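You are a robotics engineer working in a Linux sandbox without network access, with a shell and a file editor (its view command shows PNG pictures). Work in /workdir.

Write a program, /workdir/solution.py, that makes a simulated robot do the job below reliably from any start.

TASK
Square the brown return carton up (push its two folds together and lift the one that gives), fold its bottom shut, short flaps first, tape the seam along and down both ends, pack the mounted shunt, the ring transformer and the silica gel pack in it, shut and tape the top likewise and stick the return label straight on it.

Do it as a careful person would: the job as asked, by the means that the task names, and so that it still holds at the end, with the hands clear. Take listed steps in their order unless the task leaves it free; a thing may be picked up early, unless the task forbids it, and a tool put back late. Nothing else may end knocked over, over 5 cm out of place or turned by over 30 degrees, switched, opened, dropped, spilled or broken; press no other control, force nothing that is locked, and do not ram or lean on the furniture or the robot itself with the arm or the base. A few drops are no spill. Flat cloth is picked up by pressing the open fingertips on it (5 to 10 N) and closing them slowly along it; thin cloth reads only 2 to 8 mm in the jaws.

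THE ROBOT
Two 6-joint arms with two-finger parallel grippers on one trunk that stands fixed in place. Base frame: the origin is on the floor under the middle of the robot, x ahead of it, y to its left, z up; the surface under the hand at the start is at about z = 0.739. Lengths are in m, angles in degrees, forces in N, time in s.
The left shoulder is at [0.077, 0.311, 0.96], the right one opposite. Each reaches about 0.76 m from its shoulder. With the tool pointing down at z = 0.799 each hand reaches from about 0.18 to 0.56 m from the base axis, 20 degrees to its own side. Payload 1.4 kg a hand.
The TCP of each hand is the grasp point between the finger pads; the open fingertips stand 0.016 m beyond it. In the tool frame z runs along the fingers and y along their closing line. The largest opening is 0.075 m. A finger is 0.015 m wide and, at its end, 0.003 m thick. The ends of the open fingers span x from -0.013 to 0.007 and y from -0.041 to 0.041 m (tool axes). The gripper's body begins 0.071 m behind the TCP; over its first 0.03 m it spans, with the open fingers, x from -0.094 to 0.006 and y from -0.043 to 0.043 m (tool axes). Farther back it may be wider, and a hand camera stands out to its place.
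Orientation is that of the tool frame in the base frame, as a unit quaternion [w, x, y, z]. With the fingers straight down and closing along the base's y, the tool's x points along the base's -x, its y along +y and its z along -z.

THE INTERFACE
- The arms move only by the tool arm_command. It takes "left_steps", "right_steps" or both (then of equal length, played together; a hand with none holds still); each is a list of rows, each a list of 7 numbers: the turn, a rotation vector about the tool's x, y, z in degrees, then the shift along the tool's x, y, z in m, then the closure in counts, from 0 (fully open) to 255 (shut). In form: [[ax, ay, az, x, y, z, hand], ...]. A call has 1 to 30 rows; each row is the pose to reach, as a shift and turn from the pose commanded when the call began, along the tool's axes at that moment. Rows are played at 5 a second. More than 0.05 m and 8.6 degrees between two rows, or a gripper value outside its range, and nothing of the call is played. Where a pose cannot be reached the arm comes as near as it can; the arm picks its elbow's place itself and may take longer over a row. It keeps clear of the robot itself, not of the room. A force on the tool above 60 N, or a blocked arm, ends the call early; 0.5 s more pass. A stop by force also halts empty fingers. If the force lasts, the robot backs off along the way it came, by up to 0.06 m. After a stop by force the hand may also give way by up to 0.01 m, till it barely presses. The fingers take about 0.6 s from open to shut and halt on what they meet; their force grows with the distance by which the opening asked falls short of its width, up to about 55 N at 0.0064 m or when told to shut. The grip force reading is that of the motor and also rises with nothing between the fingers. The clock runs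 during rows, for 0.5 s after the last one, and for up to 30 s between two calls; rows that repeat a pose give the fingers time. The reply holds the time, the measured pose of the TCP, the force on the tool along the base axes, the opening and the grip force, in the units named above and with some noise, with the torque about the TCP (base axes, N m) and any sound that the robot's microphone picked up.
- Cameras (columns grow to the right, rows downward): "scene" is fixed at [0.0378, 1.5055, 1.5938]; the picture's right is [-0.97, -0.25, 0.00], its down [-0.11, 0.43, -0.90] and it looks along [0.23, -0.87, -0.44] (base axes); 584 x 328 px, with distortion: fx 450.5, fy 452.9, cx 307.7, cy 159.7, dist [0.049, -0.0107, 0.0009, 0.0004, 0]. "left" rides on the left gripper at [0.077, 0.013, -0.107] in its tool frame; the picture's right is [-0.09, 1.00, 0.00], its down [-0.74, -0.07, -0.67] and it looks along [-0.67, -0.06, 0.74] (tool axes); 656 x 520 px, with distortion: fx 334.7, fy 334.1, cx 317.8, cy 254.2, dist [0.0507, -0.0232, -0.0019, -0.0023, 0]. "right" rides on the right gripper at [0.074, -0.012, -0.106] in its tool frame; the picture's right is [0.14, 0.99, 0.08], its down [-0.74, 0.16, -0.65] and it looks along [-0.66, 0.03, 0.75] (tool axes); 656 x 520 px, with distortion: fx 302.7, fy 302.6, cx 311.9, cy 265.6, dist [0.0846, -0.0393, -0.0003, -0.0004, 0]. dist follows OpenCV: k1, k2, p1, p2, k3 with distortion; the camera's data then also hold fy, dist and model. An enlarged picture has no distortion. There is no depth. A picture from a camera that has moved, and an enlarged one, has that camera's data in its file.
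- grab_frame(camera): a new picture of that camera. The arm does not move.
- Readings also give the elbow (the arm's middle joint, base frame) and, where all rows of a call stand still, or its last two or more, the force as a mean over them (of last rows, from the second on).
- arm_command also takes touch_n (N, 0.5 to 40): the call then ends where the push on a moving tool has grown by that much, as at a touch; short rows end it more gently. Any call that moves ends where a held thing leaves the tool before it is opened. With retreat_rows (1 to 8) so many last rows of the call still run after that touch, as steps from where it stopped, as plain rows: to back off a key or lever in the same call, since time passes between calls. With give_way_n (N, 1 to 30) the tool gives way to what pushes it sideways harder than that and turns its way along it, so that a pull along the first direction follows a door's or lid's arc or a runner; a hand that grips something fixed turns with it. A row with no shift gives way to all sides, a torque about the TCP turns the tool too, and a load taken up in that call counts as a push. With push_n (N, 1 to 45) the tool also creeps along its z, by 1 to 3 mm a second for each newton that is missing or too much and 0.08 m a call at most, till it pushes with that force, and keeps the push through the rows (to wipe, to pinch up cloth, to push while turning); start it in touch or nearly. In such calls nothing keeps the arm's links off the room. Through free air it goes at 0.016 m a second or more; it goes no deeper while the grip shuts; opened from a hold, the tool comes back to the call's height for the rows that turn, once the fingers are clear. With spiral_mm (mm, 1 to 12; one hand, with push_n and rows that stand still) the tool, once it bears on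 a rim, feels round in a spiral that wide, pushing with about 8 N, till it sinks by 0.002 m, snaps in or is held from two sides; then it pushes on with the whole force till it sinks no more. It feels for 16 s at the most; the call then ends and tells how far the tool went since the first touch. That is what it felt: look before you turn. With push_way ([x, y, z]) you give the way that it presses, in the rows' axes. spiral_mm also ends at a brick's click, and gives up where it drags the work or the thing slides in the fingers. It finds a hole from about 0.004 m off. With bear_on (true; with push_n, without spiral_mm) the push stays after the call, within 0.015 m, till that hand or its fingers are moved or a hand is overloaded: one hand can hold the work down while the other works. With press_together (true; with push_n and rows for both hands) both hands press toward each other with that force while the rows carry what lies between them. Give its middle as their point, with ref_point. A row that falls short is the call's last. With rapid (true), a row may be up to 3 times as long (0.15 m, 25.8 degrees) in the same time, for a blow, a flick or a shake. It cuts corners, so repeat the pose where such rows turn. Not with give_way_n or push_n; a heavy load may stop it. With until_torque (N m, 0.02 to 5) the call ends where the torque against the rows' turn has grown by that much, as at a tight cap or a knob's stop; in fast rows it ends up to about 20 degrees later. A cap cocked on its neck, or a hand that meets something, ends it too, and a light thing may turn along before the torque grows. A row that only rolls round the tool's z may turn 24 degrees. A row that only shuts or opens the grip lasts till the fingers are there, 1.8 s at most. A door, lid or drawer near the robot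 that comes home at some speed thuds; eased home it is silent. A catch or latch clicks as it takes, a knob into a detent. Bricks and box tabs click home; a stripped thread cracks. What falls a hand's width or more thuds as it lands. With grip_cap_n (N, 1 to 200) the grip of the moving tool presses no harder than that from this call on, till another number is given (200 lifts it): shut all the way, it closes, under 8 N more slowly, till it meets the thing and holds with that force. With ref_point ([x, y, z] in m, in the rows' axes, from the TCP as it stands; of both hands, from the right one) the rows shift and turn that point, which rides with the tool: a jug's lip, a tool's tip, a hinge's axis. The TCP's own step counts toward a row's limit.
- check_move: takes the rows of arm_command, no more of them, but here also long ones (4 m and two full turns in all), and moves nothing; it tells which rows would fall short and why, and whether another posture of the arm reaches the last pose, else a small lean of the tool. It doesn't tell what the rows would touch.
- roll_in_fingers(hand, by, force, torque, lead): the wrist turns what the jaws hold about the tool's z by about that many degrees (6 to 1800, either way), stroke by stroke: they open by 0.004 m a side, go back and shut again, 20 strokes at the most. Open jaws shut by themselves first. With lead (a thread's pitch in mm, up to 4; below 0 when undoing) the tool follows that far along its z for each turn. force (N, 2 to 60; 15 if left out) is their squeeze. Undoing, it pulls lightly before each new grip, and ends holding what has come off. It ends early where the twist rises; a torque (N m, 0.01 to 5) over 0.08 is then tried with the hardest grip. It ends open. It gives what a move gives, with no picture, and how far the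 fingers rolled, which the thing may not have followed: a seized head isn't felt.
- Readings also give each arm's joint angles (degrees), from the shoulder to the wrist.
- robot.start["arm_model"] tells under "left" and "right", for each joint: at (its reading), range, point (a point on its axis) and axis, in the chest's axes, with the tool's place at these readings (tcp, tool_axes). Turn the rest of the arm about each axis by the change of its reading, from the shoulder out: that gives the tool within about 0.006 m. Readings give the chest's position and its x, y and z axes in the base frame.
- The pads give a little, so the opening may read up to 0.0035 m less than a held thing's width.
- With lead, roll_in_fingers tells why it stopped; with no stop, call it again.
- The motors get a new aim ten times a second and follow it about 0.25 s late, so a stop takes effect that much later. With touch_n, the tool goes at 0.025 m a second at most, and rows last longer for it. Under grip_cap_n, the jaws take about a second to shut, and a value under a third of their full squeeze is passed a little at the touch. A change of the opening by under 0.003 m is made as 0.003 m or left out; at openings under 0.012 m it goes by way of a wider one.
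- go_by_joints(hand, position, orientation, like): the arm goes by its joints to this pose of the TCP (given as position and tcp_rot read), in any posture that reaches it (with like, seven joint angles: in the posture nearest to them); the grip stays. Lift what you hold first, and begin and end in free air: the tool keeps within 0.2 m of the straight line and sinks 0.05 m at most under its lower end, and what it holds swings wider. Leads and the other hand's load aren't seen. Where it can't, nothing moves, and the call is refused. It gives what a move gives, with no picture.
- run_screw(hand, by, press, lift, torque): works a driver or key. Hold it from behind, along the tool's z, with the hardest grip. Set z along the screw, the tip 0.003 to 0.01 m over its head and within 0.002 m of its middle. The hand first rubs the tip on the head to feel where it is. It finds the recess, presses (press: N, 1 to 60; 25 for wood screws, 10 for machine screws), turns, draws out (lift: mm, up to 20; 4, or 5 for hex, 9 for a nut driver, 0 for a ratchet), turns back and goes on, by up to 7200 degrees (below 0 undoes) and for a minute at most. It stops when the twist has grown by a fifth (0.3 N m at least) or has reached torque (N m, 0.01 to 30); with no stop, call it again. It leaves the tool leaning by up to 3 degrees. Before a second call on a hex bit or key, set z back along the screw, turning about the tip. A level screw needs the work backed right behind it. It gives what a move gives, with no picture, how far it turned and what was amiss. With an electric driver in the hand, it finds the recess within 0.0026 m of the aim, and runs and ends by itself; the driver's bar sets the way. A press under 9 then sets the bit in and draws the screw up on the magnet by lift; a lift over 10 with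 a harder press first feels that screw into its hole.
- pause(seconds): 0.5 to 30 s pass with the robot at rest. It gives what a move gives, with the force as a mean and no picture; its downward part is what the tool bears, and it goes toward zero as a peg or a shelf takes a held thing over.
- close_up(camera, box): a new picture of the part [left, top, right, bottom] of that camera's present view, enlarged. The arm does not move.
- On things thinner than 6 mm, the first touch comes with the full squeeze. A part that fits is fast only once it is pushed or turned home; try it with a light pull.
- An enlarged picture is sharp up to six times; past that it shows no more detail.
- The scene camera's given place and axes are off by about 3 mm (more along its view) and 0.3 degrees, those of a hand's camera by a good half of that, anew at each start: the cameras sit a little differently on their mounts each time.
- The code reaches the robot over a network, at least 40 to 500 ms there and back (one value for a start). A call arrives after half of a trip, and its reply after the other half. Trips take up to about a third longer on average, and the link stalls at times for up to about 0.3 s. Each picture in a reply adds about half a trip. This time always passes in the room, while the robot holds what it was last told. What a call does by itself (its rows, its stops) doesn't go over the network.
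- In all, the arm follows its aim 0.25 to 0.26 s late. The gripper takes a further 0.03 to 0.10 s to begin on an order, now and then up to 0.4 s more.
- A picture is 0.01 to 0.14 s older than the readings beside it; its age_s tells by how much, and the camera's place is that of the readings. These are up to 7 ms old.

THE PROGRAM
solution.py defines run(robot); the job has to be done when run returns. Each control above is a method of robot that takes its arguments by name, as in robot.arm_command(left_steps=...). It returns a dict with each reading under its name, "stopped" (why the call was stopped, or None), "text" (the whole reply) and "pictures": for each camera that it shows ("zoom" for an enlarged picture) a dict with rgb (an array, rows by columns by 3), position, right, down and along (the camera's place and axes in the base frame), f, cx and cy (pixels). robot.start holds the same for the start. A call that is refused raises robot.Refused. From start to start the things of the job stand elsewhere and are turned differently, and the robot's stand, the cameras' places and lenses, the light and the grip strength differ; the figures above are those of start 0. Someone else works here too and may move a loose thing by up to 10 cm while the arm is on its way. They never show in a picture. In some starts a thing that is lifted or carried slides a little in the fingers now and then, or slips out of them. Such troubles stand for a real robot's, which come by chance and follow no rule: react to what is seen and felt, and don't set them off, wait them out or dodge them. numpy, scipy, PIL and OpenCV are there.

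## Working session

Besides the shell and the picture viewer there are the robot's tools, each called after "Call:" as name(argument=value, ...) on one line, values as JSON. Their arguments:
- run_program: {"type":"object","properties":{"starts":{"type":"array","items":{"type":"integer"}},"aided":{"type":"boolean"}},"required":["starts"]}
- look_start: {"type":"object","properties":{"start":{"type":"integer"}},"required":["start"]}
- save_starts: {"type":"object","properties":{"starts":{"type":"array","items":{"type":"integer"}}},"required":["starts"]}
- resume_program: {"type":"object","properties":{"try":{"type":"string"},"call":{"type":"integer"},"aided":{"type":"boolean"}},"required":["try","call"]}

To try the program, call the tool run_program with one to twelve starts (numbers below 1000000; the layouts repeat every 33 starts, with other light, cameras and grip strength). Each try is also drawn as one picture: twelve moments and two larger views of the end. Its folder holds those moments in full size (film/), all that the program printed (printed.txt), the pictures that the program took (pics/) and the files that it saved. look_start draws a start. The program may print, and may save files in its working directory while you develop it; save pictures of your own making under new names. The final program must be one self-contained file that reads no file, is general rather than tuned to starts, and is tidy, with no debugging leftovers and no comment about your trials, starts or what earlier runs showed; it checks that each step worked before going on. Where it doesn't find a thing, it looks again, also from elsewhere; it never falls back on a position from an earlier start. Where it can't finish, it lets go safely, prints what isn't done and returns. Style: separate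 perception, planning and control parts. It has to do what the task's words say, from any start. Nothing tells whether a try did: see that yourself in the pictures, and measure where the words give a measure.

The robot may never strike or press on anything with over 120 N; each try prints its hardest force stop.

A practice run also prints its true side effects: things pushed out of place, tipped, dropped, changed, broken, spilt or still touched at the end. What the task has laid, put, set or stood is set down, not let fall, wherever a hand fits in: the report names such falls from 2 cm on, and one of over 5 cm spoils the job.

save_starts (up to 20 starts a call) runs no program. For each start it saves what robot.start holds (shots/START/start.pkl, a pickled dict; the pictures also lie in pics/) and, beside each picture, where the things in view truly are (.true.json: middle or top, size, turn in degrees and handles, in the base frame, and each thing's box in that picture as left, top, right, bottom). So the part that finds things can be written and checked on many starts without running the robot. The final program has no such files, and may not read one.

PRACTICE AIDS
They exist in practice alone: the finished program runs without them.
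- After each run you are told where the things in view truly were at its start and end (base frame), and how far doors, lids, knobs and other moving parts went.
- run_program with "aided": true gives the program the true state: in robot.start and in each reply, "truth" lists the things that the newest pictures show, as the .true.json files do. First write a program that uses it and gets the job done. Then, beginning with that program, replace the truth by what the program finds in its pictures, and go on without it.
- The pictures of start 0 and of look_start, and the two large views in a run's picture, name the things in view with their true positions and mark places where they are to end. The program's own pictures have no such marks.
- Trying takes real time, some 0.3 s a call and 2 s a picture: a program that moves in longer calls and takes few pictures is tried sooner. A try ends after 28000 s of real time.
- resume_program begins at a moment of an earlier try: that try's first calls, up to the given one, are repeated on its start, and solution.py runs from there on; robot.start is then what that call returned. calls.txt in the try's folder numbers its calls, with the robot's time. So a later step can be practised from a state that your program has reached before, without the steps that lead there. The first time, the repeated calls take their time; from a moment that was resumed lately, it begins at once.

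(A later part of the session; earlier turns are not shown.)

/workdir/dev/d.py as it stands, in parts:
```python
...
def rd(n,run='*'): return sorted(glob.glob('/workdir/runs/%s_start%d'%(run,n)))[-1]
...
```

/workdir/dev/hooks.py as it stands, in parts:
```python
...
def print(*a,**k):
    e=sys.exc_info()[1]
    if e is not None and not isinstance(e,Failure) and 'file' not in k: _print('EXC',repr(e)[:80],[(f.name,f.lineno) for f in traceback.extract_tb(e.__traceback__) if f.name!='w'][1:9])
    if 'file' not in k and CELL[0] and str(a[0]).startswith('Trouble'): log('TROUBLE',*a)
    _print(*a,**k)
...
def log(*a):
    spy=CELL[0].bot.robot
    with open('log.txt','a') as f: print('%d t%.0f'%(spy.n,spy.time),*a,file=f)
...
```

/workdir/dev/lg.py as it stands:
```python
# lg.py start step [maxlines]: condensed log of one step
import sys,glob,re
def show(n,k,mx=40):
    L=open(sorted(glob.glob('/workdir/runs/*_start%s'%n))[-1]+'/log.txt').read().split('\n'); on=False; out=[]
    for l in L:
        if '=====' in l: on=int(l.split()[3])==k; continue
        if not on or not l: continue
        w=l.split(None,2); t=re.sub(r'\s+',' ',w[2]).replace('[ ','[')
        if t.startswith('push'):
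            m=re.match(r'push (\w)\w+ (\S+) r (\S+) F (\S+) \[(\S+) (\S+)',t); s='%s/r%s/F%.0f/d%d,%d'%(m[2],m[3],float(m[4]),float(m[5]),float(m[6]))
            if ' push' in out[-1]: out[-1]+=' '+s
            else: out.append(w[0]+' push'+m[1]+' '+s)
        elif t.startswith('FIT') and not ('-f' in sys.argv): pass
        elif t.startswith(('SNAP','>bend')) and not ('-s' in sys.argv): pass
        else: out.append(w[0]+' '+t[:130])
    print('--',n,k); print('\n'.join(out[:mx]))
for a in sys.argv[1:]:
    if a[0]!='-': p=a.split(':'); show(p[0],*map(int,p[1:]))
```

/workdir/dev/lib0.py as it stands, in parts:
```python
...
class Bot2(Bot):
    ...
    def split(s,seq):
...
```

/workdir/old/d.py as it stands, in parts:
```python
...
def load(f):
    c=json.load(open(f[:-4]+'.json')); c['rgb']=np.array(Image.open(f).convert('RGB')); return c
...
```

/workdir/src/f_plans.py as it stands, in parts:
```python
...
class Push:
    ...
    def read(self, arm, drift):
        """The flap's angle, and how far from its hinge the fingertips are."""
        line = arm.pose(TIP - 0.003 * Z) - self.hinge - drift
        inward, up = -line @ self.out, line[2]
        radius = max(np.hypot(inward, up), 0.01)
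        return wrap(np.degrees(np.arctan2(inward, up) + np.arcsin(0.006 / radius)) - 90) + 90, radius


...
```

```bash
cd /workdir && cat src/i_handling.py src/k_job.py
```

```text
# ======================================================================== control: handling loose things


def load(arm, thing):
    """Note that a hand holds a thing."""
    balls, grip = thing.balls(), thing.grip
    middle = grip.local(balls[:, :3].mean(0))
    arm.carry(np.column_stack([grip.local(balls[:, :3]), balls[:, 3]]), thing.build.weight, middle,
              grip.local(ROLLER) if thing.name == GUN else middle)


def holds(cell, thing):
    """Tell by the fingers' opening whether a thing is in the hand. If not, it is taken to lie below."""
    arm = cell.bot[thing.hand]
    if 0.7 * thing.width() < arm.opening < thing.width() + 0.012:
        return True
    if thing.grip is not None:
        pose = arm.pose * thing.grip.inverse()
        thing.pose = Pose([*pose.p[:2], thing.home.p[2]], rot(Z, heading(pose.R[:, 0])))
    thing.grip, thing.lost = None, True
    arm.carry()
    return False


def check_hold(cell, thing):
    if not holds(cell, thing):
        raise Failure('the %s is not in the hand' % thing.name)


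def pick(cell, thing, grips, k):
    """Take a thing from the table. Tells whether it still lay where it was expected."""
    bot, hand = cell.bot, thing.hand
    bot.grip(hand, closure(grips.opening))
    cell.travel(hand, thing.pose * grips.taken[k] + 0.07 * Z)
    if not cell.glance(thing):
        before = thing.pose
        cell.see(thing)
        if norm(thing.pose.p - before.p) > 0.012 or thing.pose.angle_to(before) > 8:
            return False
        cell.travel(hand, thing.pose * grips.taken[k] + 0.07 * Z)
    pose = thing.pose * grips.taken[k]
    bot.go(hand, pose + 0.04 * Z, pose, pace=0.01)
    bot.settle(hand)
    bot.grip(hand, SHUT, thing.build.squeeze)
    check_hold(cell, thing)
    thing.grip = grips.held[k]
    load(bot[hand], thing)
    bot.go(hand, pose + 0.07 * Z, pace=0.01)
    check_hold(cell, thing)
    if thing.name in GOODS:
        bot.weigh(hand)
    return True


def set_down(cell, thing, pose, way_out, gap):
    """Lower what a hand holds till it rests, open by a gap and draw back."""
    bot, hand = cell.bot, thing.hand
    check_hold(cell, thing)
    bot.go(hand, pose + 0.003 * Z, pace=0.008)
    bot[hand].carry()
    bot.go(hand, pose)
    bot.grip(hand, closure(bot[hand].opening + gap))
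    thing.pose, thing.grip = pose * thing.grip.inverse(), None
    bot.go(hand, *way_out)


def put(cell, thing, place):
    pose = place * thing.grip
    cell.travel(thing.hand, pose + 0.06 * Z)
    set_down(cell, thing, pose, [pose + 0.07 * Z], 0.025)


def pull(cell, thing, hook, force=4.0):
    """Press on a thing and draw it within reach. Tells whether it came along.

    The hand is braced for as much drag as there turns out to be, so that this doesn't tilt it off its pad."""
    bot, hand, before = cell.bot, thing.hand, thing.pose
    way, opening = plan_pull(cell, thing, force, hook)
    bot.grip(hand, closure(opening))
    cell.travel(hand, way[0])
    bot.settle(hand)
    bot.settle(hand, way[1], 0.003)
    thing.lost, drag = True, 0.35 * force * unit(way[2].p - way[1].p)
    bot.go(hand, Step(way[1], force=-force * Z), Step(way[1], force=drag - force * Z), pace=0.008)
    for _ in range(4):
        bot.go(hand, Step(way[2], force=drag - force * Z), pace=0.008)
        lag = (way[2].p - bot[hand].pose.p) * [1, 1, 0]
        if norm(lag) < 0.007:
            break
        drag = drag + 110 * lag
        drag /= max(1, norm(drag) / force)
    bot.go(hand, Step(way[2] - lag, force=-force * Z), Step(way[2] - lag, force=0 * Z), way[3], pace=0.008)
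    thing.pose = before + 0.8 * (way[2].p - lag - way[1].p) * [1, 1, 0]
    cell.see(thing)
    return norm(thing.pose.p - before.p) > 0.025


def make_ready(cell, thing, grips, wanted, zone=Boxes()):
    """Bring a thing to lie outside a zone and so that one of the wanted grips can take it. Gives that grip."""
    checked = hook = False
    for _ in range(8):
        now = grip_scores(cell, thing, grips)
        if np.isfinite((now + wanted).max()) and not in_zone(thing, zone):
            return (now + wanted).argmax()
        if np.isfinite(now.max()):
            k, place = plan_parking(cell, thing, grips, now, wanted, zone)
            if pick(cell, thing, grips, k):
                put(cell, thing, place)
        elif not checked:
            cell.see(thing)
            checked = True
        elif not pull(cell, thing, hook):
            hook = not hook
    raise Failure('the %s cannot be brought within reach' % thing.name)


def fetch(cell, thing, grips, wanted):
    """Take a thing with one of the wanted grips, and give that."""
    for _ in range(3):
        k = make_ready(cell, thing, grips, wanted)
        if pick(cell, thing, grips, k):
            return k
    raise Failure('the %s does not stay in its place' % thing.name)


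def clear_zone(cell, zone):
    """Move the goods and the gun out of a zone."""
    for thing in sorted(cell.things.values(), key=lambda t: norm(t.pose.p - arm_base(t.hand))):
        if thing.name != LABEL and in_zone(thing, zone):
            grips = Grips(thing)
            make_ready(cell, thing, grips, upright_scores(grips), zone)


def let_go(cell):
    """Stop pressing, draw both hands back as far as they can go, and put down what they hold."""
    bot = cell.bot
    bot.pause(1.0)
    held = [thing for thing in cell.things.values() if thing.grip is not None and holds(cell, thing)]
    busy = [arm for arm in bot.arms.values() if not arm.idle]
    for arm in busy:
        arm.bearing, arm.aim = False, np.clip(arm.q, JOINT_LOW + 4, JOINT_HIGH - 4)
    if busy:
        with contextlib.suppress(Failure):
            bot.move({arm.hand: [Step(arm.goal, force=0 * Z)] for arm in busy})
    for arm in busy:
        if all(thing.hand != arm.hand for thing in held):
            arm.carry()
            bot.grip(arm.hand, min(arm.grip, closure(arm.opening + 0.025)))
        with contextlib.suppress(Failure):
            bot.go(arm.hand, Step(plan_retreat(cell, arm.hand), force=0 * Z))
        arm.idle = True
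    for thing in held:
        put(cell, thing, plan_putting(cell, thing))
        bot[thing.hand].idle = True


def look_anew(cell):
    """Find the carton and what has been lost. Goods that turn out to lie in the carton stay there."""
    if cell.things:
        cell.see_carton()
    for thing in [thing for thing in cell.things.values() if thing.lost]:
        packing = thing.name in GOODS and cell.carton.upper_end == TOP
        if not (packing and (cell.find_inside(thing) or cell.within_walls(thing))):
            cell.see(thing)
        if packing and cell.within_walls(thing):
            cell.note_packed(thing)


# ======================================================================== the job


def pack(cell, name):
    if name in cell.packed:
        return
    bot, thing, hand = cell.bot, cell.things[name], BUILDS[name].hand
    set_up(cell, TOP, PACKING)
    grips = Grips(thing)
    scores, poses = plan_packing(cell, thing, grips)
    pose = poses[fetch(cell, thing, grips, np.where(scores > scores.max() - 1.2, 2 * scores, -np.inf))]
    way = plan_descent(cell, hand, pose, thing.width() + 0.01)
    cell.travel(hand, way[0])
    cell.check_carton(hand)
    check_hold(cell, thing)
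    bot.go(hand, *way[1:-1], pace=0.01)
    set_down(cell, thing, pose, way[-2::-1], 0.01)
    thing.lost = True
    cell.see_carton()
    if not cell.find_inside(thing):
        print('The %s was set down in the carton, but is not seen clearly there.' % name)
    cell.note_packed(thing)


def lay_label(cell):
    bot, label, hand = cell.bot, cell.things[LABEL], BUILDS[LABEL].hand
    bot[hand].carry()
    cell.see(label)
    plan = LabelPlan(cell, label)
    before, at, above = plan.peeling()
    bot.grip(hand, closure(plan.OPENING))
    cell.travel(hand, before)
    bot.settle(hand)
    bot.settle(hand, at)
    bot.grip(hand, SHUT)
    bot.go(hand, above, pace=0.006)
    cell.rest(OTHER[hand])
    way = plan.laying()
    bot[hand].carry(plan.balls())
    cell.travel(hand, way[0])
    bot[hand].carry()
    bot.settle(hand)
    bot.go(hand, *way[1:], pace=0.006)
    parting = [Step(plan.parting(*stage), grip=closure(stage[3])) for stage in plan.PARTING]
    bot.go(hand, *parting[:-1], pace=0.006, hold=3)
    bot.go(hand, parting[-1], pace=0.006)
    cell.see_carton()


def find_label(cell):
    """Where the label lies on the carton, or None."""
    top = seam_of(cell.carton).p
    for hand in HANDS * 2:
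        sighting = find_thing(STUCK_LABEL, [cell.watch(hand, top, 0.32)], top[2], top, 0.1)
        if sighting and sighting.visible > 0.85:
            return sighting.pose
    return None


def press_label(cell, place, force=4.0):
    for arm in cell.bot.arms.values():
        arm.carry(point=TIP)
    hand, dabs = plan_dabs(cell, place, force)
    cell.rest(OTHER[hand])
    approach(cell, hand, dabs[0], 0)
    for dab in dabs[1:-1]:
        above = dab + 0.012 * Z
        cell.bot.go(hand, above, dab, Step(dab, force=-force * Z), Step(dab, force=0 * Z), above, pace=0.008)
    cell.bot.go(hand, dabs[-1])
    cell.see_carton()


def stick_label(cell):
    place = find_label(cell)
    if place is None:
        lay_label(cell)
        place = find_label(cell)
    if place is None:
        raise Failure('the label is not on the carton')
    press_label(cell, place)


def clear_gun_place(cell):
    """Slide the carton off the place where the gun was found. Tells whether that is free."""
    def gap():
        gun = cell.things[GUN]
        return cell.carton.panels.distance(gun.home(gun.balls()[:, :3])).min()

    for _ in range(3):
        if gap() < 0.07:
            drag_carton(cell, cell.carton.middle + (0.11 - gap()) * Y, 0.0, 7.0)
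    return gap() > 0.04


def put_gun_back(cell):
    gun = cell.things[GUN]
    if norm(gun.pose.p - gun.home.p) > 0.02 or gun.pose.angle_to(gun.home) > 15:
        if clear_gun_place(cell):
            grips = Grips(gun)
            wanted, places = plan_return(cell, gun, grips)
            put(cell, gun, places[fetch(cell, gun, grips, wanted)])
        else:
            print('The tape gun is left beside the carton, which stands in its place.')
    cell.rest(*HANDS)


STEPS = (('find the things', Workcell.survey),
         ('square the carton up', square_up),
         ('fold the short bottom flaps', fold_short_flaps, BOTTOM),
         ('fold the long bottom flaps', fold_long_flaps, BOTTOM),
         ('tape the bottom', tape_seam),
         ('turn the carton over', set_up, TOP, PACKING),
         *(('pack the ' + name, pack, name) for name in GOODS),
         ('fold the short top flaps', fold_short_flaps, TOP),
         ('fold the long top flaps', fold_long_flaps, TOP),
         ('tape the top', tape_seam),
         ('stick the label on', stick_label),
         ('put the tape gun back', put_gun_back))


def attempt(cell, name, step, *arguments):
    """Do one step. After a failure let go, look anew and try again. Tells whether it was done."""
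    for arm in cell.bot.arms.values():
        arm.shortfalls = []
    for k in range(8):
        try:
            if k:
                let_go(cell)
                look_anew(cell)
            step(cell, *arguments)
            return True
        except Exception as failure:
            print('Trouble while trying to %s: %s.' % (name, failure))
    return False


def run(robot):
    cell = Workcell(robot)
    for k, step in enumerate(STEPS):
        if not attempt(cell, *step):
            attempt(cell, 'let go', let_go)
            print('Not done: %s.' % ', '.join(name for name, *_ in STEPS[k:]))
            return
    print('The carton is packed, taped and labelled.')
```

```bash
cd /workdir && python3 dev/lg.py 218:6:70 218:7:40 218:8:50
```

```text
-- 218 6
463 >pick mounted shunt
466 GLANCE mounted shunt [466] [0.293 0.325] 106 m 0.90 v 1.00 s 1.03 ERR [-3. 1.] 0.3
470 GRIP left 0.0364
471 WEIGHT 2.0 left -1
471 PACK [-15. 47.737 16.457] z [-0.174 0.401 -0.9 ] tilt 24 beside 1000 gaps [68. 21. 20. 20. 14. 9. 4.] m 33
472 STOP stopped in row 4 (left hand): the held thing left the tool; the commanded pose is now the measured one
472 TROUBLE Trouble while trying to pack the mounted shunt: a move was stopped: stopped in row 4 (left hand): the held thing left the 
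472 >let_go
482 CARTON [0.425 0.025 0.805] yaw 54 up 1 op 88 fl [90 90 90 90 0 0 0 0]
485 FIND mounted shunt [485] None
487 FIND mounted shunt [487] None
489 FIND mounted shunt [489] None
491 FIND mounted shunt [491] [0.338 0.311] 112 m 0.88 v 1.00 s 1.02 ERR [-1. 3.] 0.4
491 >pick mounted shunt
495 GLANCE mounted shunt [495] [0.337 0.312] 112 m 0.92 v 1.00 s 1.02 ERR [-2. 3.] 0.7
498 GRIP left 0.0364
499 WEIGHT 2.0 left 1
499 PACK [-30. 43.98 16.457] z [-0.259 0.393 -0.882] tilt 24 beside 1000 gaps [70. 25. 19. 18. 15. 11. 5.] m 35
503 >set_down mounted shunt
511 CARTON [0.423 0.027 0.805] yaw 54 up 1 op 88 fl [90 90 90 90 0 0 0 0]
513 FIND mounted shunt [513] [0.473 0.025] 53 m 0.77 v 1.00 s 1.01 ERR [2. -2.] 0.1
-- 218 7
514 >pick ring transformer
518 GLANCE ring transformer [518] [0.444 0.347] 139 m 0.81 v 1.00 s 1.04 ERR [-5. 3.] -0.6
522 GRIP left 0.0574
524 WEIGHT 3.3 left 4
524 PACK [60. 2.987 9.235] z [0.423 0.188 -0.887] tilt 12 beside 3 gaps [63. 23. 13. 12. 12. 4. 1.] m 33
527 >set_down ring transformer
535 CARTON [0.424 0.028 0.805] yaw 54 up 1 op 88 fl [90 90 90 90 0 0 0 0]
537 FIND ring transformer [537] [0.388 -0.025] 108 m 0.80 v 1.00 s 0.98 ERR [-2. -4.] 1.3
-- 218 8
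538 >pick silica gel pack
542 GLANCE silica gel pack [542] [0.387 0.479] -63 m 1.00 v 1.00 s 1.05 ERR [-7. 5.] -0.1
544 NOTE heard crack
544 GRIP left 0.05
545 WEIGHT 0.5 left 2
545 PACK [-25. -7.288 2.809] z [-0.087 0.104 -0.991] tilt 6 beside 2 gaps [58. 27. 17. 15. 10. 2. 1.] m 25
549 >set_down silica gel pack
557 CARTON [0.423 0.027 0.805] yaw 54 up 1 op 88 fl [90 90 90 90 0 0 0 0]
559 FIND silica gel pack [559] [0.43 0.05] -127 m 0.95 v 1.00 s 1.00 ERR [-1. -0.] -0.7
```

```bash
cd /workdir && cat dev/hooks.py | head -150; cat dev/d.py | head -60; cat dev/v.py
```

```text
# ---- dev hooks
import pickle, io, os, time, traceback, sys
np.set_printoptions(precision=3,suppress=True,linewidth=190)
DRY=__name__=='sol'; CELL=[None]; RESUME={}; STOP_AFTER=99; LIMIT=1e9; SNAP=set(); TRIES=None; KEEP=[]
_print=print
def print(*a,**k):
    e=sys.exc_info()[1]
    if e is not None and not isinstance(e,Failure) and 'file' not in k: _print('EXC',repr(e)[:80],[(f.name,f.lineno) for f in traceback.extract_tb(e.__traceback__) if f.name!='w'][1:9])
    if 'file' not in k and CELL[0] and str(a[0]).startswith('Trouble'): log('TROUBLE',*a)
    _print(*a,**k)
class TimeLimit(BaseException): pass
def log(*a):
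    spy=CELL[0].bot.robot
    with open('log.txt','a') as f: print('%d t%.0f'%(spy.n,spy.time),*a,file=f)
class Spy:
    def __init__(s,robot):
        s.r=robot; s.start=robot.start; s.Refused=robot.Refused; s.truth={}; s.fresh={}; s.n=0; s.log=[]; s.time=0; s.said={}; s.note(robot.start)
        s.scene=robot.start.get('pictures',{}).get('scene')
    def note(s,o):
        if o.get('truth') is not None and o.get('pictures'):
            s.fresh={t['name'].replace('brown return carton ',''):dict(t,n=s.n) for t in o['truth']}; s.truth.update(s.fresh)
        s.time=o.get('time',s.time)
        if not s.n: return o
        for k in o:
            if k not in('text','pictures','truth','stopped') and not k.startswith(('left_','right_','chest','time','arm_model','taken')) and 'allow a turn' not in k and 'of its own' not in k and 'stopped in row' not in k and 'stops so far' not in k: log('NOTE',k[:100],str(o[k])[:120])
        if o.get('stopped'): log('STOP',o['stopped'][:150])
        return o
    def __getattr__(s,k):
        f=getattr(s.r,k)
        def g(**kw):
            if s.time>LIMIT: raise TimeLimit()
            s.n+=1; o=s.note(f(**kw)); s.log.append((s.n,k,[x.name for x in traceback.extract_stack() if x.name not in('g','w','run','attempt')][-7:],kw,{a:b for a,b in o.items() if a not in('pictures','truth')})); return o
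        return g
class _P(pickle.Pickler):
    def persistent_id(s,o):
        if isinstance(o,Spy): return '@robot'
        if isinstance(o,Build): return '#'+[k for k,b in BUILDS.items() if b is o][0]
        if isinstance(o,type) and globals().get(o.__name__) is o and o.__module__==Spy.__module__: return o.__name__
def dump(o,name):
    with open(name,'wb') as f: _P(f).dump(o)
def undump(path,spy=None):
    class U(pickle.Unpickler):
        def persistent_load(s,k): return spy if k=='@robot' else BUILDS[k[1:]] if k[0]=='#' else globals()[k]
    return U(open(path,'rb')).load()
def checkpoint(cell,k):
    spy=cell.bot.robot; cell.bot.pause(0.5); dump((cell,k,spy.truth,spy.n,spy.scene),'%d.ckpt'%k)
    pickle.dump(spy.log,open('log.pkl','wb'))
    with open('ckpts.txt','a') as f: print(k,spy.n,spy.time,*cell.bot['left'].q,*cell.bot['right'].q,file=f)
PANEL_NAMES=['brown return carton','right wall','back wall','left wall']+[w+' '+e+' flap' for e in('bottom','top') for w in('front','right','back','left')]
TRUE_NAME={GUN:'red tape gun'}
def true_carton(cell,since=0):
    spy=cell.bot.robot; F={k:t for k,t in spy.truth.items() if t['n']>=since}
    ks=[i for i,k in enumerate(PANEL_NAMES) if k in F]
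    if len(ks)<3: return None
    op=[F[k]['now'] if k!='back wall' else 180-F[k]['now'] for k in PANEL_NAMES[1:4] if k in F]; op=op[0] if op else spy.truth['left wall']['now']
    fl=np.array([spy.truth.get(k,{}).get('now',0.) for k in PANEL_NAMES[4:]]); A=carton_panels(op,fl).C[ks]; B=np.array([F[PANEL_NAMES[i]]['centre'] for i in ks])
    R=Rotation.align_vectors(B-B.mean(0),A-A.mean(0))[0].as_matrix()
    return Carton(getattr(cell,'gauge',Pose())*Pose(B.mean(0)-R@A.mean(0),R),op,fl)
def true_thing(cell,name,since=0):
    T=cell.bot.robot.truth.get(TRUE_NAME.get(name,name))
    if not T or T['n']<since: return None
    P=getattr(cell,'gauge',Pose())*Pose(T['centre'],rot(Z,T['yaw']))
    return P*Pose(-.008*Y) if name==RING else P
def cs(c): return '%s yaw %.0f up %s op %.0f fl %s'%(c.middle.round(3),heading(c.pose.R[:,0]),c.upper_end,c.opening,c.flaps.round().astype(int))
def cerr(c,t): return 'no truth' if t is None else 'ERR %s r %s op %.1f fl %s'%(((c.middle-t.middle)*1e3).round().astype(int),turn_vector(c.pose.R@t.pose.R.T).round(1),c.opening-t.opening,(c.flaps-t.flaps).round().astype(int))
def terr(cell,name,pose,since):
    t=true_thing(cell,name,since); return 'no truth' if t is None else 'ERR %s %.1f'%(((pose.p-t.p)*1e3).round()[:2],wrap(heading(pose.R[:,0])-heading(t.R[:,0]),180 if name in(SHUNT,SILICA) else 360))
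def slim(v): return dict(camera=v.camera,jpg=cv2.imencode('.png',v.rgb)[1],f=v.f,c=v.c,dist=v.dist,pose=v.pose,free=cv2.imencode('.png',v.free)[1],grey=v.grey,tint=v.tint,joints=v.joints)
def fat(d):
    v=View(d['camera'],dict(rgb=cv2.imdecode(d['jpg'],1),f=d['f'][0],fy=d['f'][1],cx=d['c'][0],cy=d['c'][1],dist=d['dist']),d['pose'],d['joints']); v.free=cv2.imdecode(d['free'],0); v.balance(d['grey'],d['tint']); return v
def snap(tag,at=None,r=.25,cam='scene'):
    cell=CELL[0]; spy=cell.bot.robot
    if DRY: return
    if cam=='scene':
        c=spy.scene; v=View('scene',c,camera_pose(c)); p=cell.carton.middle+.03*Z if at is None else at; H,W=c['rgb'].shape[:2]
        u,w=v.project(p); k=min(W/2-1,(H/2-1)/.7,c['f']/v.depth(p)*r); u=np.clip(u,k,W-1-k); w=np.clip(w,k*.7,H-1-k*.7)
        o=spy.close_up(camera='scene',box=[int(a) for a in(u-k,w-k*.7,u+k,w+k*.7)])['pictures']['zoom']
    else: o=spy.grab_frame(camera=cam)['pictures'][cam]
    cv2.imwrite('snap_%04d_%s.jpg'%(spy.n,tag),o['rgb'][...,::-1]); t=true_carton(cell,spy.n); log('SNAP',tag,cs(t) if t else '')
def spy_on(owner,name,after=None,before=None):
    f=owner[name] if isinstance(owner,dict) else getattr(owner,name)
    def w(*a,**k):
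        n=CELL[0].bot.robot.n+1
        if before: before(*a,**k)
        try: r=f(*a,**k)
        except Failure as e: log('FAIL',name,e); raise
        if after: after(r,n,*a,**k)
        if name in SNAP: snap(name)
        return r
    if isinstance(owner,dict): owner[name]=w
    else: setattr(owner,name,w)
def exerted(self):
    """The force that the joints' springs put on the working point."""
    per_newton = self.twist(np.tile(self.q, (3, 1)), np.eye(3), self.point).T
    wound = self.told_joints() - self.q + JOINT_BIAS - self.twist(self.q, self.weight * Z, self.middle)
    band = friction_band(self.q)
    return np.linalg.lstsq(per_newton / band[:, None], wound / band - self.drag, rcond=None)[0]
_read=Arm.read
def _read2(s,reply):
    before=getattr(s,'q',None); _read(s,reply); s.felt=np.array(reply[s.hand+'_force'])
    s.drag=np.zeros(6) if before is None else np.where(np.abs(s.q-before)>.3,np.sign(s.q-before),s.drag)
Arm.read=_read2; Arm.exerted=exerted
def install():
    G=globals()
    def looked(v,n,bot,cam,box=None):
        v.n=n
        if not DRY: dump((slim(v),CELL[0].carton,true_carton(CELL[0],n),{k:true_thing(CELL[0],k,n) for k in BUILDS},{h:(bot[h].pose,bot[h].opening) for h in HANDS},CELL[0].things),'view_%04d.pkl'%n)
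    spy_on(Control,'look',looked)
    def gauge(r,n,cell,*a):
        cell.gauge=Pose(); t=true_carton(cell)
        if t: cell.gauge=cell.carton.pose*t.pose.inverse()
        log('CAL',len(cell.bot.calibration.sightings),cerr(cell.carton,t))
    if not DRY: spy_on(Workcell,'calibrate',gauge)
    spy_on(Workcell,'lay_out',lambda r,n,c,d,h,l:log('DESK',d.p,heading(d.R[:,0]),h,'leaflet',l.p))
    spy_on(G,'find_flat_carton',lambda r,n,*a:log('FLAT',r and cerr(Carton(r),true_carton(CELL[0]))))
    spy_on(G,'fit_carton',lambda r,n,views,*a,**k:log('FIT',[v.n for v in views],'%.2f/%d'%(r[1].share,r[1].count),cerr(r[0],true_carton(CELL[0],views[0].n))))
    spy_on(Workcell,'see_carton',lambda r,n,c,*a,**k:log('CARTON',cs(c.carton)))
    def sighted(tag,name,s,views): log(tag,name,[v.n for v in views[-2:]],s and '%s %.0f m %.2f v %.2f s %.2f %s'%(s.pose.p[:2],heading(s.pose.R[:,0]),s.match,s.visible,s.scale,terr(CELL[0],name,s.pose,0)))
    spy_on(G,'find_thing',lambda r,n,name,views,*a:name==FLAT or sighted('FIND',{PACKED_SHUNT:SHUNT,STUCK_LABEL:LABEL}.get(name,name),r,views))
    spy_on(G,'confirm_thing',lambda r,n,t,v:sighted('GLANCE',t.name,r,[v]))
    spy_on(G,'taped_share',lambda r,n,*a:log('TAPED',r))
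    spy_on(Control,'grip',lambda r,n,b,h,v,*a:v==SHUT and r>.001 and log('GRIP',h,r))
    spy_on(G,'best_of',lambda r,n,p,what:log('PLAN',what,r[0].margins[0].round(),[x for x in r[1:] if isinstance(x,str)]))
    spy_on(G,'best_pair',lambda r,n,o,*a:log('PAIR',traceback.extract_stack()[-3].name,*[o[h].margins[r[h]].round() for h in HANDS]))
    spy_on(G,'plan_parking',lambda r,n,c,t,*a:log('PARK',t.name,r[1].p[:2],round(heading(r[1].R[:,0]))))
    def descent(r,n,c,h,pose,w):
        f=carton_floor(c); t=[t for t in c.things.values() if t.grip is not None][0]; P=pose*t.grip.inverse(); b=t.balls(); ce,ra=arm_balls(c.bot[h].model,c.bot[h].model.joints(r),gripper_balls(w))
        log('PACK',f.local(P.p)*1e3,'z',pose.R[:,2]@f.R,'tilt %.0f beside %.0f'%(np.degrees(np.arccos(min(1,P.R[2,2]))),1e3*min(1,(c.contents().distance(P(b[:,:3]))-b[:,3]).min())),'gaps',(1e3*(carton_walls(c).distance(ce)-ra).min(1)).round(),'m %.0f'%joint_margin(c.bot[h].model.joints(r)).min())
    spy_on(G,'plan_descent',descent)
    spy_on(G,'plan_flat_place',lambda r,n,c:log('FLATPLACE',c.carton.pose.p[:2],round(heading(c.carton.pose.R[:,0])),r.pose.p[:2],round(heading(r.pose.R[:,0]))))
    if not DRY: spy_on(Push,'read',lambda r,n,p,arm,d:log(' push',arm.hand,'%.0f r %.0f F %.1f'%(r[0],r[1]*1e3,norm(arm.force)),np.round(np.multiply(d,1e3))))
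    def rolled(r,n,t,*a,**k): arm=t.bot['right']; log(' roll',a[:3],(t.seam.local(arm.pose(arm.point))*1e3).round(),(arm.exerted()@t.seam.R).round(1))
    if not DRY: spy_on(Taping,'roll',rolled)
    def went(r,n,b,h,*a,**k):
        if any(f.name=='height_at' for f in traceback.extract_stack()): log(' pin',(CELL[0].carton.pose.local(b[h].pose(TIP))*1e3).round(1))
    spy_on(Control,'weigh',lambda r,n,b,h:log('WEIGHT %.1f left %.0f'%(b[h].weight,1e3*(b[h].goal.p[2]-b[h].pose.p[2]))))
    spy_on(Control,'go',went); spy_on(G,'pull',lambda r,n,c,t,h:log(' pulled',r,'hook',h))
    for name in 'pick put pull drag_carton open_walls lead_by_flaps tip_over bend hold_shut steady set_down let_go press_label pinch approach'.split():
        spy_on(G,name,before=None if name in('pinch','approach') else lambda *a,name=name,**k:log('>'+name,*[x.name if isinstance(x,Thing) else x for x in a if isinstance(x,(str,Thing))]))
    for name in('up_the_wall','along_the_seam','down_the_wall','cut'): spy_on(Taping,name)
def run(robot):
    spy=Spy(robot); first=0; t0=time.time(); cell=None; loose=False
    if robot.start['time']>1:
        q=np.concatenate([inverse(h,read_pose(robot.start,h).p,read_pose(robot.start,h).R) for h in HANDS]); import glob
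        c=[(norm(np.array(l.split()[3:],float)-q)+abs(float(l.split()[2])-robot.start['time'])/50,f[:-9]+l.split()[0]+'.ckpt') for f in sorted(glob.glob('/workdir/runs/*/ckpts.txt')) for l in open(f)]
        if RESUME: c=[(9,RESUME['ckpt'])]
        cell,first,truth,spy.n,spy.scene=undump(min(c)[1],spy); spy.truth={**truth,**spy.truth}; cell.bot._take(robot.start); print('RESUME',min(c)); loose=min(c)[0]>.5
    CELL[0]=cell=cell or Workcell(spy); install(); extra(cell)
import sys,glob,json,pickle,time
from PIL import Image
exec(''.join(open(f).read() for f in sorted(glob.glob('/workdir/src/*.py'))))
exec(open('/workdir/dev/hooks.py').read())
def loadpic(f):
    c=json.load(open(f[:-4]+'.json')); c['rgb']=np.array(Image.open(f).convert('RGB')); return c
def save(im,f='/workdir/dev/m.png'): Image.fromarray(im).save(f)
def truth(n):
    T={}
    for f in glob.glob(f'/workdir/shots/{n}/pics/*.true.json'):
        d=json.load(open(f)); d=d.get('things',d) if isinstance(d,dict) else d
        for t in d: T[t['name'].replace('brown return carton ','')]=t
    return T
def mont(ims,cols,sc=1):
    ims=[cv2.resize(i,None,fx=sc,fy=sc,interpolation=cv2.INTER_AREA if sc<1 else cv2.INTER_CUBIC) for i in ims]
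    h=max(i.shape[0] for i in ims);w=max(i.shape[1] for i in ims); M=np.zeros((-(-len(ims)//cols)*h,cols*w,3),np.uint8)
    for k,i in enumerate(ims): r,c=divmod(k,cols); M[r*h:r*h+i.shape[0],c*w:c*w+i.shape[1]]=i
    save(M)
def start_views(n):
    class R: start=pickle.load(open(f'/workdir/shots/{n}/start.pkl','rb'))
    b=Control(R); return b,{c:b.view(c,R.start['pictures'][c]) for c in('scene','left','right')}
def rd(n,run='*'): return sorted(glob.glob('/workdir/runs/%s_start%d'%(run,n)))[-1]
def V(n,k,run='*'):
    "view, believed carton, true carton, true things, arms, things"
    d=undump(sorted(glob.glob('/workdir/runs/%s_start%d/view_%04d.pkl'%(run,n,k)))[-1]); return (fat(d[0]),*d[1:])
def draw(im,v,boxes,col=(0,255,0)):
    for c in boxes.corners():
        if v.depth(c).min()>.02:
            p=v.project(c).astype(int)
            for i,j in itertools.combinations(range(8),2):
                if bin(i^j).count('1')==1 and (i&1 or boxes.H[:,2].max()>.003): cv2.line(im,tuple(map(int,p[i])),tuple(map(int,p[j])),col,1)
    return im
def tag(im,t): im=np.ascontiguousarray(im); cv2.putText(im,str(t),(4,30),0,1,(255,255,0),2); return im
def calls(n,a,b,run='*'):
    for k,st,kw,o in [(l[0],l[2],l[3],l[4]) for l in pickle.load(open(rd(n,run)+'/log.pkl','rb')) if a<=l[0]<=b and 'left_position' in l[4]]:
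        print(k,[s for s in st if s not in('_play','move','go','<lambda>')][-1],*['%s %s F%s w%.0f'%(h[0].upper() if h+'_steps' in kw else h[0],(np.array(o[h+'_position'])*1e3).round().astype(int),np.round(o[h+'_force']).astype(int),o[h+'_grip_width']*1e3) for h in HANDS],o.get('heard',''))
def tolds(n,run='*'):
    "call -> (told poses, reply)"
    T={}; out={}
    for k,f,st,kw,o in pickle.load(open(rd(n,run)+'/log.pkl','rb')):
        if f=='go_by_joints': w,x,y,z=kw['orientation']; T[kw['hand']]=Pose(kw['position'],Rotation.from_quat([x,y,z,w]).as_matrix())
        rows={h:Pose.row([T[h]*Pose(r[3:6],turn_matrix(r[:3])) for r in kw[h+'_steps']]) for h in T if h+'_steps' in kw}
        T.update({h:r[-1] for h,r in rows.items()}); out[k]=(dict(T),o,rows)
    return out
Arm.shortfalls=[]
# v.py start cols scale calls...  (views of the newest run; prefix s = snap)
exec(open('/workdir/dev/d.py').read())
ims=[]; n=int(sys.argv[1])
for a in sys.argv[4:]:
    if ':' in a: n,a=a.split(':'); n=int(n)
    if a[0]=='s':
        for f in sorted(glob.glob(rd(n)+'/snap_*%s*.jpg'%a[1:])): im=np.array(Image.open(f)); ims.append(tag(cv2.resize(im,(656,int(656*im.shape[0]/im.shape[1]))),f.split('snap_')[1][:-4]))
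    else:
        v,c,*_=V(n,int(a.rstrip('c'))); im=v.rgb.copy()
        if a[-1]=='c': draw(im,v,c.panels)
        h,w=im.shape[:2]; an=np.degrees(np.arctan2(v.pose.R[2,0],-v.pose.R[2,1])); ims.append(tag(cv2.warpAffine(im,cv2.getRotationMatrix2D((w/2,h/2),180*(abs(an)>90),1),(w,h)),'%d:%s'%(n,a)))
mont(ims,int(sys.argv[2]),float(sys.argv[3]))
```

```bash
cd /workdir && cat > /tmp/t1.py <<'EOF'
exec(open('/workdir/dev/d.py').read())
# silica grip replies across runs
for d in sorted(glob.glob('/workdir/runs/07[6-9]_start*')+glob.glob('/workdir/runs/082_start*')):
    try: L=pickle.load(open(d+'/log.pkl','rb'))
    except Exception: continue
    for i,(k,f,st,kw,o) in enumerate(L):
        if kw.get('grip_cap_n')==12:
            p=L[i-1][4]
            print(d[-14:],k,'open before %.1f'%(1e3*p.get('left_grip_width',0)),'F',p.get('left_force'),'-> w %.1f'%(1e3*o['left_grip_width']),'gf',o['left_grip_force'],o['left_force'],o.get('heard',''), 'dt %.1f'%(o['time']-p['time']))
EOF
python3 /tmp/t1.py; grep -n "SILICA" src/b_models.py src/f_plans.py; grep -n "class Grips" -A45 src/f_plans.py
```

```text
s/076_start136 571 open before 74.9 F [-8.4, 2.4, 0.3] -> w 54.5 gf 12.9 [-4.0, 0.9, 1.5]  dt 2.6
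s/076_start138 534 open before 75.0 F [0.7, -1.1, 2.0] -> w 52.8 gf 11.1 [0.5, -0.2, 2.7]  dt 2.9
s/076_start147 522 open before 75.0 F [-9.5, 0.1, 1.2] -> w 48.0 gf 14.4 [-9.1, 0.8, 1.5]  dt 3.3
s/076_start154 496 open before 74.8 F [-3.9, 0.3, 1.5] -> w 59.7 gf 11.6 [-5.3, 0.0, 1.5]  dt 2.6
s/076_start155 908 open before 74.5 F [-0.6, 0.7, 1.6] -> w 53.9 gf 10.4 [0.1, -0.2, 3.3]  dt 2.9
s/076_start155 921 open before 74.9 F [4.0, 0.1, -3.0] -> w 53.9 gf 11.5 [3.6, 0.0, 0.7]  dt 2.9
s/076_start157 454 open before 74.6 F [0.2, -0.2, 1.4] -> w 55.0 gf 11.6 [0.9, -0.3, 2.4]  dt 2.7
s/076_start159 88 open before 74.8 F [-6.5, -0.1, 1.0] -> w 54.6 gf 10.1 [-9.7, 1.8, 2.4]  dt 2.6
s/076_start159 578 open before 74.6 F [-1.1, -0.4, 1.6] -> w 47.5 gf 10.0 [0.6, 0.5, 2.1]  dt 3.0
s/076_start161 617 open before 74.9 F [-0.7, -1.1, 1.7] -> w 48.6 gf 12.5 [-1.6, -0.5, 1.6]  dt 3.1
s/076_start162 595 open before 74.9 F [-7.6, 0.1, 1.9] -> w 55.0 gf 13.7 [-6.6, 0.5, 1.3]  dt 2.7
s/076_start162 608 open before 74.9 F [-3.5, 0.7, 0.9] -> w 48.0 gf 11.8 [3.4, 0.1, 2.2]  dt 3.2
s/076_start163 511 open before 75.0 F [-9.3, -2.2, 1.0] -> w 55.4 gf 8.7 [-9.4, -2.5, 2.4]  dt 2.9
s/076_start163 521 open before 75.0 F [0.6, 1.5, 0.7] -> w 55.4 gf 9.4 [-2.7, 0.4, 2.0]  dt 2.9
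s/076_start164 528 open before 74.9 F [-0.3, 0.5, 2.3] -> w 55.4 gf 9.6 [-3.1, 0.9, 2.6]  dt 2.5
s/076_start164 554 open before 74.9 F [-0.1, -0.1, 1.6] -> w 55.4 gf 9.2 [0.3, -1.3, 1.7]  dt 2.5
ns/076_start90 518 open before 74.9 F [1.0, -1.1, 2.0] -> w 51.1 gf 14.0 [0.8, -1.2, 2.7]  dt 3.3
s/078_start136 522 open before 74.9 F [-1.3, 0.2, 0.3] -> w 56.8 gf 11.3 [-0.4, -0.6, 0.3]  dt 2.4
s/078_start165 642 open before 75.1 F [-0.5, -0.6, 1.5] -> w 50.5 gf 11.9 [-1.9, 0.2, 2.8]  dt 3.1
s/078_start166 493 open before 75.0 F [0.6, 0.2, 1.0] -> w 58.0 gf 15.1 [0.1, 0.5, 0.7]  dt 2.3
s/078_start166 510 open before 74.6 F [-0.8, -0.5, 2.0] -> w 49.1 gf 12.7 [-4.9, -1.8, 2.6]  dt 3.0
s/078_start167 484 open before 75.0 F [0.3, 0.6, 1.9] -> w 61.2 gf 6.9 [-5.3, 1.9, 2.7]  dt 2.1
s/078_start168 544 open before 74.4 F [-5.8, -1.6, 0.6] -> w 47.7 gf 10.8 [-1.7, -0.5, 2.1]  dt 3.1
s/078_start170 525 open before 75.0 F [1.3, -0.4, 1.7] -> w 56.4 gf 9.0 [-2.9, 1.1, 1.5]  dt 2.4
s/078_start170 539 open before 74.7 F [-6.2, -0.4, 0.4] -> w 48.3 gf 9.7 [-3.9, -0.6, 0.9]  dt 2.8
s/078_start173 510 open before 75.0 F [0.6, -0.3, 2.5] -> w 54.3 gf 12.3 [-0.7, -0.3, 1.2]  dt 2.5
s/078_start174 513 open before 75.0 F [1.7, -0.6, 1.5] -> w 63.0 gf 11.4 [4.1, -1.4, 1.1]  dt 2.1
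s/078_start174 528 open before 75.0 F [-3.7, 0.9, 1.6] -> w 54.8 gf 13.2 [-6.8, 0.4, 0.8]  dt 2.8
s/078_start176 525 open before 74.9 F [-3.7, 0.4, 0.8] -> w 47.1 gf 12.3 [-6.6, 0.2, 0.5]  dt 3.0
s/078_start186 458 open before 74.9 F [1.0, 0.4, 1.3] -> w 54.4 gf 10.3 [1.5, 0.1, 1.0]  dt 2.8
s/078_start186 470 open before 74.9 F [0.1, 1.1, -0.7] -> w 54.0 gf 10.4 [5.0, 2.4, 0.8]  dt 2.9
s/078_start191 519 open before 74.9 F [-9.6, -1.6, 1.6] -> w 49.6 gf 8.5 [-10.2, -0.5, 2.0]  dt 3.0
s/078_start191 531 open before 74.6 F [0.8, 0.2, 2.2] -> w 49.3 gf 9.2 [-7.3, 0.1, 1.6]  dt 2.8
s/078_start193 522 open before 74.9 F [0.1, -0.5, 2.3] -> w 48.3 gf 13.6 [0.8, 0.3, 2.1]  dt 3.3
s/082_start218 544 open before 75.0 F [0.6, -0.2, 2.0] -> w 50.0 gf 7.5 [0.3, -1.4, 2.3] crack dt 2.6
s/082_start235 527 open before 75.0 F [1.0, -0.4, 0.6] -> w 54.0 gf 12.4 [1.6, -1.3, 1.5]  dt 3.2
s/082_start237 525 open before 75.0 F [-0.1, 0.2, 2.2] -> w 52.4 gf 8.1 [-1.2, -0.6, 2.0]  dt 2.8
s/082_start246 563 open before 74.9 F [0.2, 0.0, 1.2] -> w 48.3 gf 14.4 [-2.8, 0.2, 2.5]  dt 3.1
s/082_start246 577 open before 73.0 F [-7.9, -1.3, 1.0] -> w 48.3 gf 14.4 [-3.2, -0.1, 1.5]  dt 3.0
s/082_start254 490 open before 75.0 F [0.7, 1.0, 2.4] -> w 54.3 gf 11.6 [0.0, 0.5, 2.4]  dt 2.7
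s/082_start255 528 open before 74.9 F [-1.1, 0.1, 1.9] -> w 50.4 gf 11.3 [-0.1, -0.6, 1.9]  dt 2.8
s/082_start256 481 open before 74.8 F [-3.0, -2.4, 2.0] -> w 54.3 gf 13.3 [-2.5, -1.6, 2.8]  dt 2.7
s/082_start258 85 open before 75.0 F [10.3, -0.5, -1.6] -> w 55.9 gf 8.2 [4.2, -0.2, 0.2]  dt 2.5
s/082_start258 533 open before 74.7 F [-1.5, -0.8, 2.5] -> w 47.8 gf 12.8 [-1.9, -0.3, 2.0]  dt 3.0
s/082_start260 525 open before 75.0 F [-9.0, -3.4, 1.6] -> w 49.5 gf 8.2 [-5.7, -1.9, 1.3]  dt 3.2
s/082_start260 552 open before 74.6 F [-5.7, -2.7, 1.5] -> w 49.1 gf 14.3 [0.3, 0.2, 0.8]  dt 3.4
s/082_start261 482 open before 75.0 F [3.5, -0.4, 1.4] -> w 48.3 gf 10.9 [-3.2, 0.3, 2.2]  dt 3.2
s/082_start261 494 open before 73.2 F [-0.4, -0.4, 2.1] -> w 48.0 gf 9.2 [1.2, -0.4, 2.4]  dt 3.0
s/082_start262 948 open before 74.9 F [0.0, -0.2, 1.5] -> w 54.1 gf 11.2 [-0.7, -0.1, 1.8]  dt 2.7
s/082_start262 961 open before 74.9 F [-3.9, -1.1, 1.9] -> w 54.1 gf 11.4 [-0.6, -0.1, 1.3]  dt 3.0
src/b_models.py:230:SHUNT, RING, SILICA, GUN, LABEL = 'mounted shunt', 'ring transformer', 'silica gel pack', 'tape gun', 'return label'
src/b_models.py:231:GOODS = (SHUNT, RING, SILICA)
src/b_models.py:255:    SILICA: Build('left', [([-.0425, -.026, 0], [.0425, .026, .028])],
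src/f_plans.py:518:SLOTS = {SHUNT: (-.035, .05), RING: (.07, -.012), SILICA: (-.015, -.02)}
28:class Grips:
29-    """The tool poses with which a thing can be taken. Askew jaws turn it as they close, to the pose `held`.
30-
31-    The first `square` grips are not askew; the others repeat these in the same order."""
32-
33-    def __init__(self, thing):
34-        build = thing.build
35-        self.askew, lean, side, turn, shift = grid(
36-            (0, -15, 15, -30, 30), range(-45, 31, 5), (0, 180), build.turns, build.shifts)
37-        spot = build.spot * thing.scale + vectors(shift, 0, 0.007 * np.abs(sind(lean)))
38-        self.held, self.taken = (tips(spot, rot(Z, side + turn + a) @ rot(Y, -lean) @ frame(-Z, x=X), 0)
39-                                 for a in (0, self.askew))
40-        self.opening, self.square = min(thing.width() + 0.035, FULL_OPENING), (self.askew == 0).sum()
41-        self.cost = np.abs(self.askew) / 20 + np.abs(lean) / 100 + np.abs(turn - turn.mean()) / 100 + 10 * np.abs(shift)
42-        self.possible = thing.width() / cosd(self.askew) + 0.03 * np.abs(sind(self.askew)) < self.opening - 0.008
43-        self.possible &= (self.askew == 0) | (len(build.turns) == 1)
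44-        for poses, opening in ((self.taken, self.opening), (self.held, thing.width())):
45-            balls = gripper_balls(opening)
46-            gaps = build.boxes[1:].distance(poses[:, None](balls[:, :3]) / thing.scale) - balls[:, 3]
47-            self.possible &= gaps.min(1) > -0.003
48-
49-
50-def reach_options(cell, thing, poses, opening, cost=0.0):
51-    """Ways straight down to tool poses at the table."""
52-    return Options(cell.bot[thing.hand], Pose.row([poses + 0.07 * Z, poses]), cell.room(thing.name, 'table'),
53-                   cell.table_box(), cost, opening, bare=0.03, keep=60, least=3)
54-
55-
56-def grip_scores(cell, thing, grips):
57-    """How good each grip is where the thing lies now."""
58-    scores = reach_options(cell, thing, thing.pose * grips.taken, grips.opening, grips.cost).scores
59-    return np.where(grips.possible & (scores + grips.cost > 2), scores, -np.inf)
60-
61-
62-def upright_scores(grips):
63-    return np.where(grips.possible & (grips.askew == 0) & (grips.held.R[:, 2, 2] < -0.9), 5 - grips.cost, -np.inf)
64-
65-
66-def work_zone(cell):
67-    """The room that the carton needs while it is stood up, turned and tipped."""
68-    return sum((Boxes(cell.spot + 0.02 * X, rot(Z, yaw), [.17, .075, .3]) for yaw in (0, 45, 90, 135)),
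69-               Boxes(cell.spot + SHIFTS[ASLANT], rot(Z, ASLANT), [.19, .1, .3]))
70-
71-
72-def gaps_round(thing, places, boxes):
73-    balls = thing.balls()
```

```bash
cd /workdir && cat > /tmp/t1.py <<'EOF'
exec(open('/workdir/dev/d.py').read())
L=pickle.load(open(rd(218)+'/log.pkl','rb'))
for k,f,st,kw,o in L:
    if 543<=k<=545: print(k,f,st[-3:],o['text'][:900]); print()
import json
for f in glob.glob('/workdir/shots/*/pics/*.true.json')[:200]:
    d=json.load(open(f)); d=d.get('things',d) if isinstance(d,dict) else d
    for t in d:
        if 'silica' in t['name']: print(f.split('/')[3],{k:v for k,v in t.items() if k not in('box',)}); break
    else: continue
    break
EOF
python3 /tmp/t1.py; sed -n 225,283p src/b_models.py
```

```text
543 arm_command ['go', 'move', '_play'] time: 1229.2
left_position: [0.3996, 0.4625, 0.7664]
left_tcp_rot: [-0.038, 0.535, 0.844, 0.023]
left_force: [0.6, -0.2, 2.0]
left_moment: [-0.03, 0.06, 0.05]
left_grip_width: 0.075
left_grip_force: 0.0
left_joint angles: [-16.7, 39.6, 0.0, 103.9, 37.3, 95.1, -81.3]
left_elbow: [0.2399, 0.354, 1.1632]
right_position: [0.3541, -0.12, 1.1097]
right_tcp_rot: [0.33, -0.639, 0.693, 0.045]
right_force: [3.1, 1.2, 3.4]
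right_moment: [-0.01, 0.11, 0.01]
right_grip_width: 0.0316
right_grip_force: 0.1
right_joint angles: [31.2, -7.1, 0.0, 87.9, 61.9, 78.1, -50.0]
right_elbow: [0.0491, -0.3071, 1.2221]
left joints allow a turn about the tool's z of: [30.0, -210.0]
chest position: [0.0001, -0.0001, 0.9599]
chest axes: [[1.0, 0.0, 0.0], [0.0, 1.0, 0.0], [0.0, 0.0, 1.0]]

544 arm_command ['fetch', 'pick', 'grip'] time: 1231.8
left_position: [0.3991, 0.4622, 0.7654]
left_tcp_rot: [-0.038, 0.535, 0.844, 0.024]
left_force: [0.3, -1.4, 2.3]
left_mean force: [-0.5, -0.31, 1.9]
left_moment: [-0.01, -0.06, 0.03]
left_grip_width: 0.05
left_grip_force: 7.5
left_joint angles: [-16.7, 39.6, 0.0, 104.2, 37.0, 95.1, -81.3]
left_elbow: [0.2399, 0.354, 1.1632]
right_position: [0.3542, -0.12, 1.1097]
right_tcp_rot: [0.33, -0.639, 0.693, 0.045]
right_force: [3.7, 1.3, 3.3]
right_mean force: [3.46, 0.98, 3.39]
right_moment: [0.0, 0.08, 0.0]
right_grip_width: 0.0316
right_grip_force: 0.1
right_joint angles: [31.2, -7.1, 0.0, 87.9, 61.9, 78.1, -50.0]
right_elbow: [0.0491, -0.3071, 1.2221]
left joints allow a turn about the tool's z of: [30.0, -210.0]
chest position: [0.0001, -0.0001, 0.9599]
chest axes: [[1.0, 0.0, 0.0], [0.0, 1.0, 0.0], [0.0, 0.0, 1.0]]
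heard: crack

545 arm_command ['go', 'move', '_play'] time: 1234.0
left_position: [0.3992, 0.4614, 0.8343]
left_tcp_rot: [-0.042, 0.535, 0.844, 0.02]
left_force: [-0.8, -0.5, -4.0]
left_moment: [0.0, -0.05, 0.0]
left_grip_width: 0.05
left_grip_force: 7.3
left_joint angles: [-16.5, 31.8, 0.0, 99.0, 50.7, 95.1, -81.2]
left_elbow: [0.2119, 0.3449, 1.184]
right_position: [0.3542, -0.12, 1.1097]
right_tcp_rot: [0.33, -0.639, 0.693, 0.045]
right_force: [3.4, 0.3, 4.6]
right_moment: [-0.02, 0.15, -0.04]
right_grip_width: 0.0316
right_grip_force: 0.0
right_joint angles: [31.2, -7.1, 0.0, 87.9, 61.9, 78.1, -50.0]
right_elbow: [0.0491, -0.3071, 1.2221]
left joints allow a turn about the tool's z of: [30.0, -210.0]
chest position: [0.0001, -0.0001, 0.9599]
chest axes: [[1.0, 0.0, 0.0], [0.0, 1.0, 0.0], [0.0, 0.0, 1.0]]

3 {'name': 'silica gel pack', 'centre': [0.557, 0.468, 0.756], 'size': [0.08, 0.049, 0.029], 'yaw': 89.0, 'tilt': 0, 'foot_top_z': [0.742, 0.771]}
        """The middle of the upper end, with x along the seam as near as possible to a heading."""
        x = self.pose.R[:, 0] * np.sign(cosd(heading(self.pose.R[:, 0]) - yaw))
        return Pose(self.middle + HALF_HEIGHT[0] * Z, frame(Z, x=x))


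SHUNT, RING, SILICA, GUN, LABEL = 'mounted shunt', 'ring transformer', 'silica gel pack', 'tape gun', 'return label'
GOODS = (SHUNT, RING, SILICA)
ROLLER = np.array([.1415, -.0505, 0])


def ring_of_balls(x, y, z, radius, ball):
    return [[x + radius * cosd(a), y + radius * sind(a), z, ball] for a in range(0, 360, 60)]


class Build:
    """A kind of loose thing: its boxes and balls, its weight, and where, how wide and how hard it is gripped."""

    def __init__(self, hand, boxes, balls=(), weight=0.0, spot=np.zeros(3), width=0.0, squeeze=200,
                 turns=(0,), shifts=(0,)):
        self.boxes, self.balls = sum((Boxes.between(*b) for b in boxes), Boxes()), np.reshape(balls, (-1, 4))
        self.weight, self.spot, self.width, self.squeeze = weight, np.array(spot), width, squeeze
        self.hand, self.turns, self.shifts = hand, turns, shifts


BUILDS = {
    SHUNT: Build('left', [([-.0625, -.018, 0], [.0625, .018, .031])],
                 [[x, 0, .016, .019] for x in np.linspace(-.048, .048, 5)], 2.0, [0, 0, .003], .036, 40),
    RING: Build('left', [([-.028, -.028, 0], [.028, .028, .037]), ([-.019, .024, 0], [.019, .044, .037])],
                ring_of_balls(0, 0, .018, .01, .02) + [[0, .028, .018, .02]], 1.5, [0, 0, .011], .056, 30,
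                turns=(50, 70, 90, 110, 130)),
    SILICA: Build('left', [([-.0425, -.026, 0], [.0425, .026, .028])],
                  [[x, y, .014, .016] for x in (-.028, 0, .028) for y in (-.012, .012)], 0.5, [0, 0, .006], .052, 12,
                  shifts=(0, -.02, .02)),
    GUN: Build('right', [([-.154, -.029, -.022], [-.02, -.006, .022]), ([-.02, -.046, -.029], [.088, .062, .029]),
                         ([.088, -.063, -.029], [.154, -.02, .027])],
               [[x, -.0175, 0, .024] for x in (-.135, -.1, -.065, -.03)] + ring_of_balls(.034, .008, 0, .028, .031)
               + [[.105, -.04, 0, .027], [.135, -.045, 0, .027]], 4.2, [-.05, -.0175, -.0115], .022),
    LABEL: Build('right', [([-.06, -.04, -.075], [.06, .085, 0]), ([-.038, -.057, -.004], [.038, -.04, 0])],
                 [[x, y, -.03, .027] for x in (-.037, 0, .037) for y in (-.025, .02, .062)])}


class Thing:
    """A loose thing as it was last seen or put. `grip` is the tool's pose on it while it is held."""

    def __init__(self, name, pose, scale=1.0):
        self.name, self.build, self.hand = name, BUILDS[name], BUILDS[name].hand
        self.pose, self.home, self.scale, self.grip, self.lost = pose, pose, scale, None, False

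    def boxes(self):
        boxes = self.build.boxes
        return Boxes(boxes.C * self.scale, boxes.R, boxes.H * self.scale).at(self.pose)

    def balls(self):
        return self.build.balls * self.scale

    def width(self):
        return self.build.width * self.scale
```

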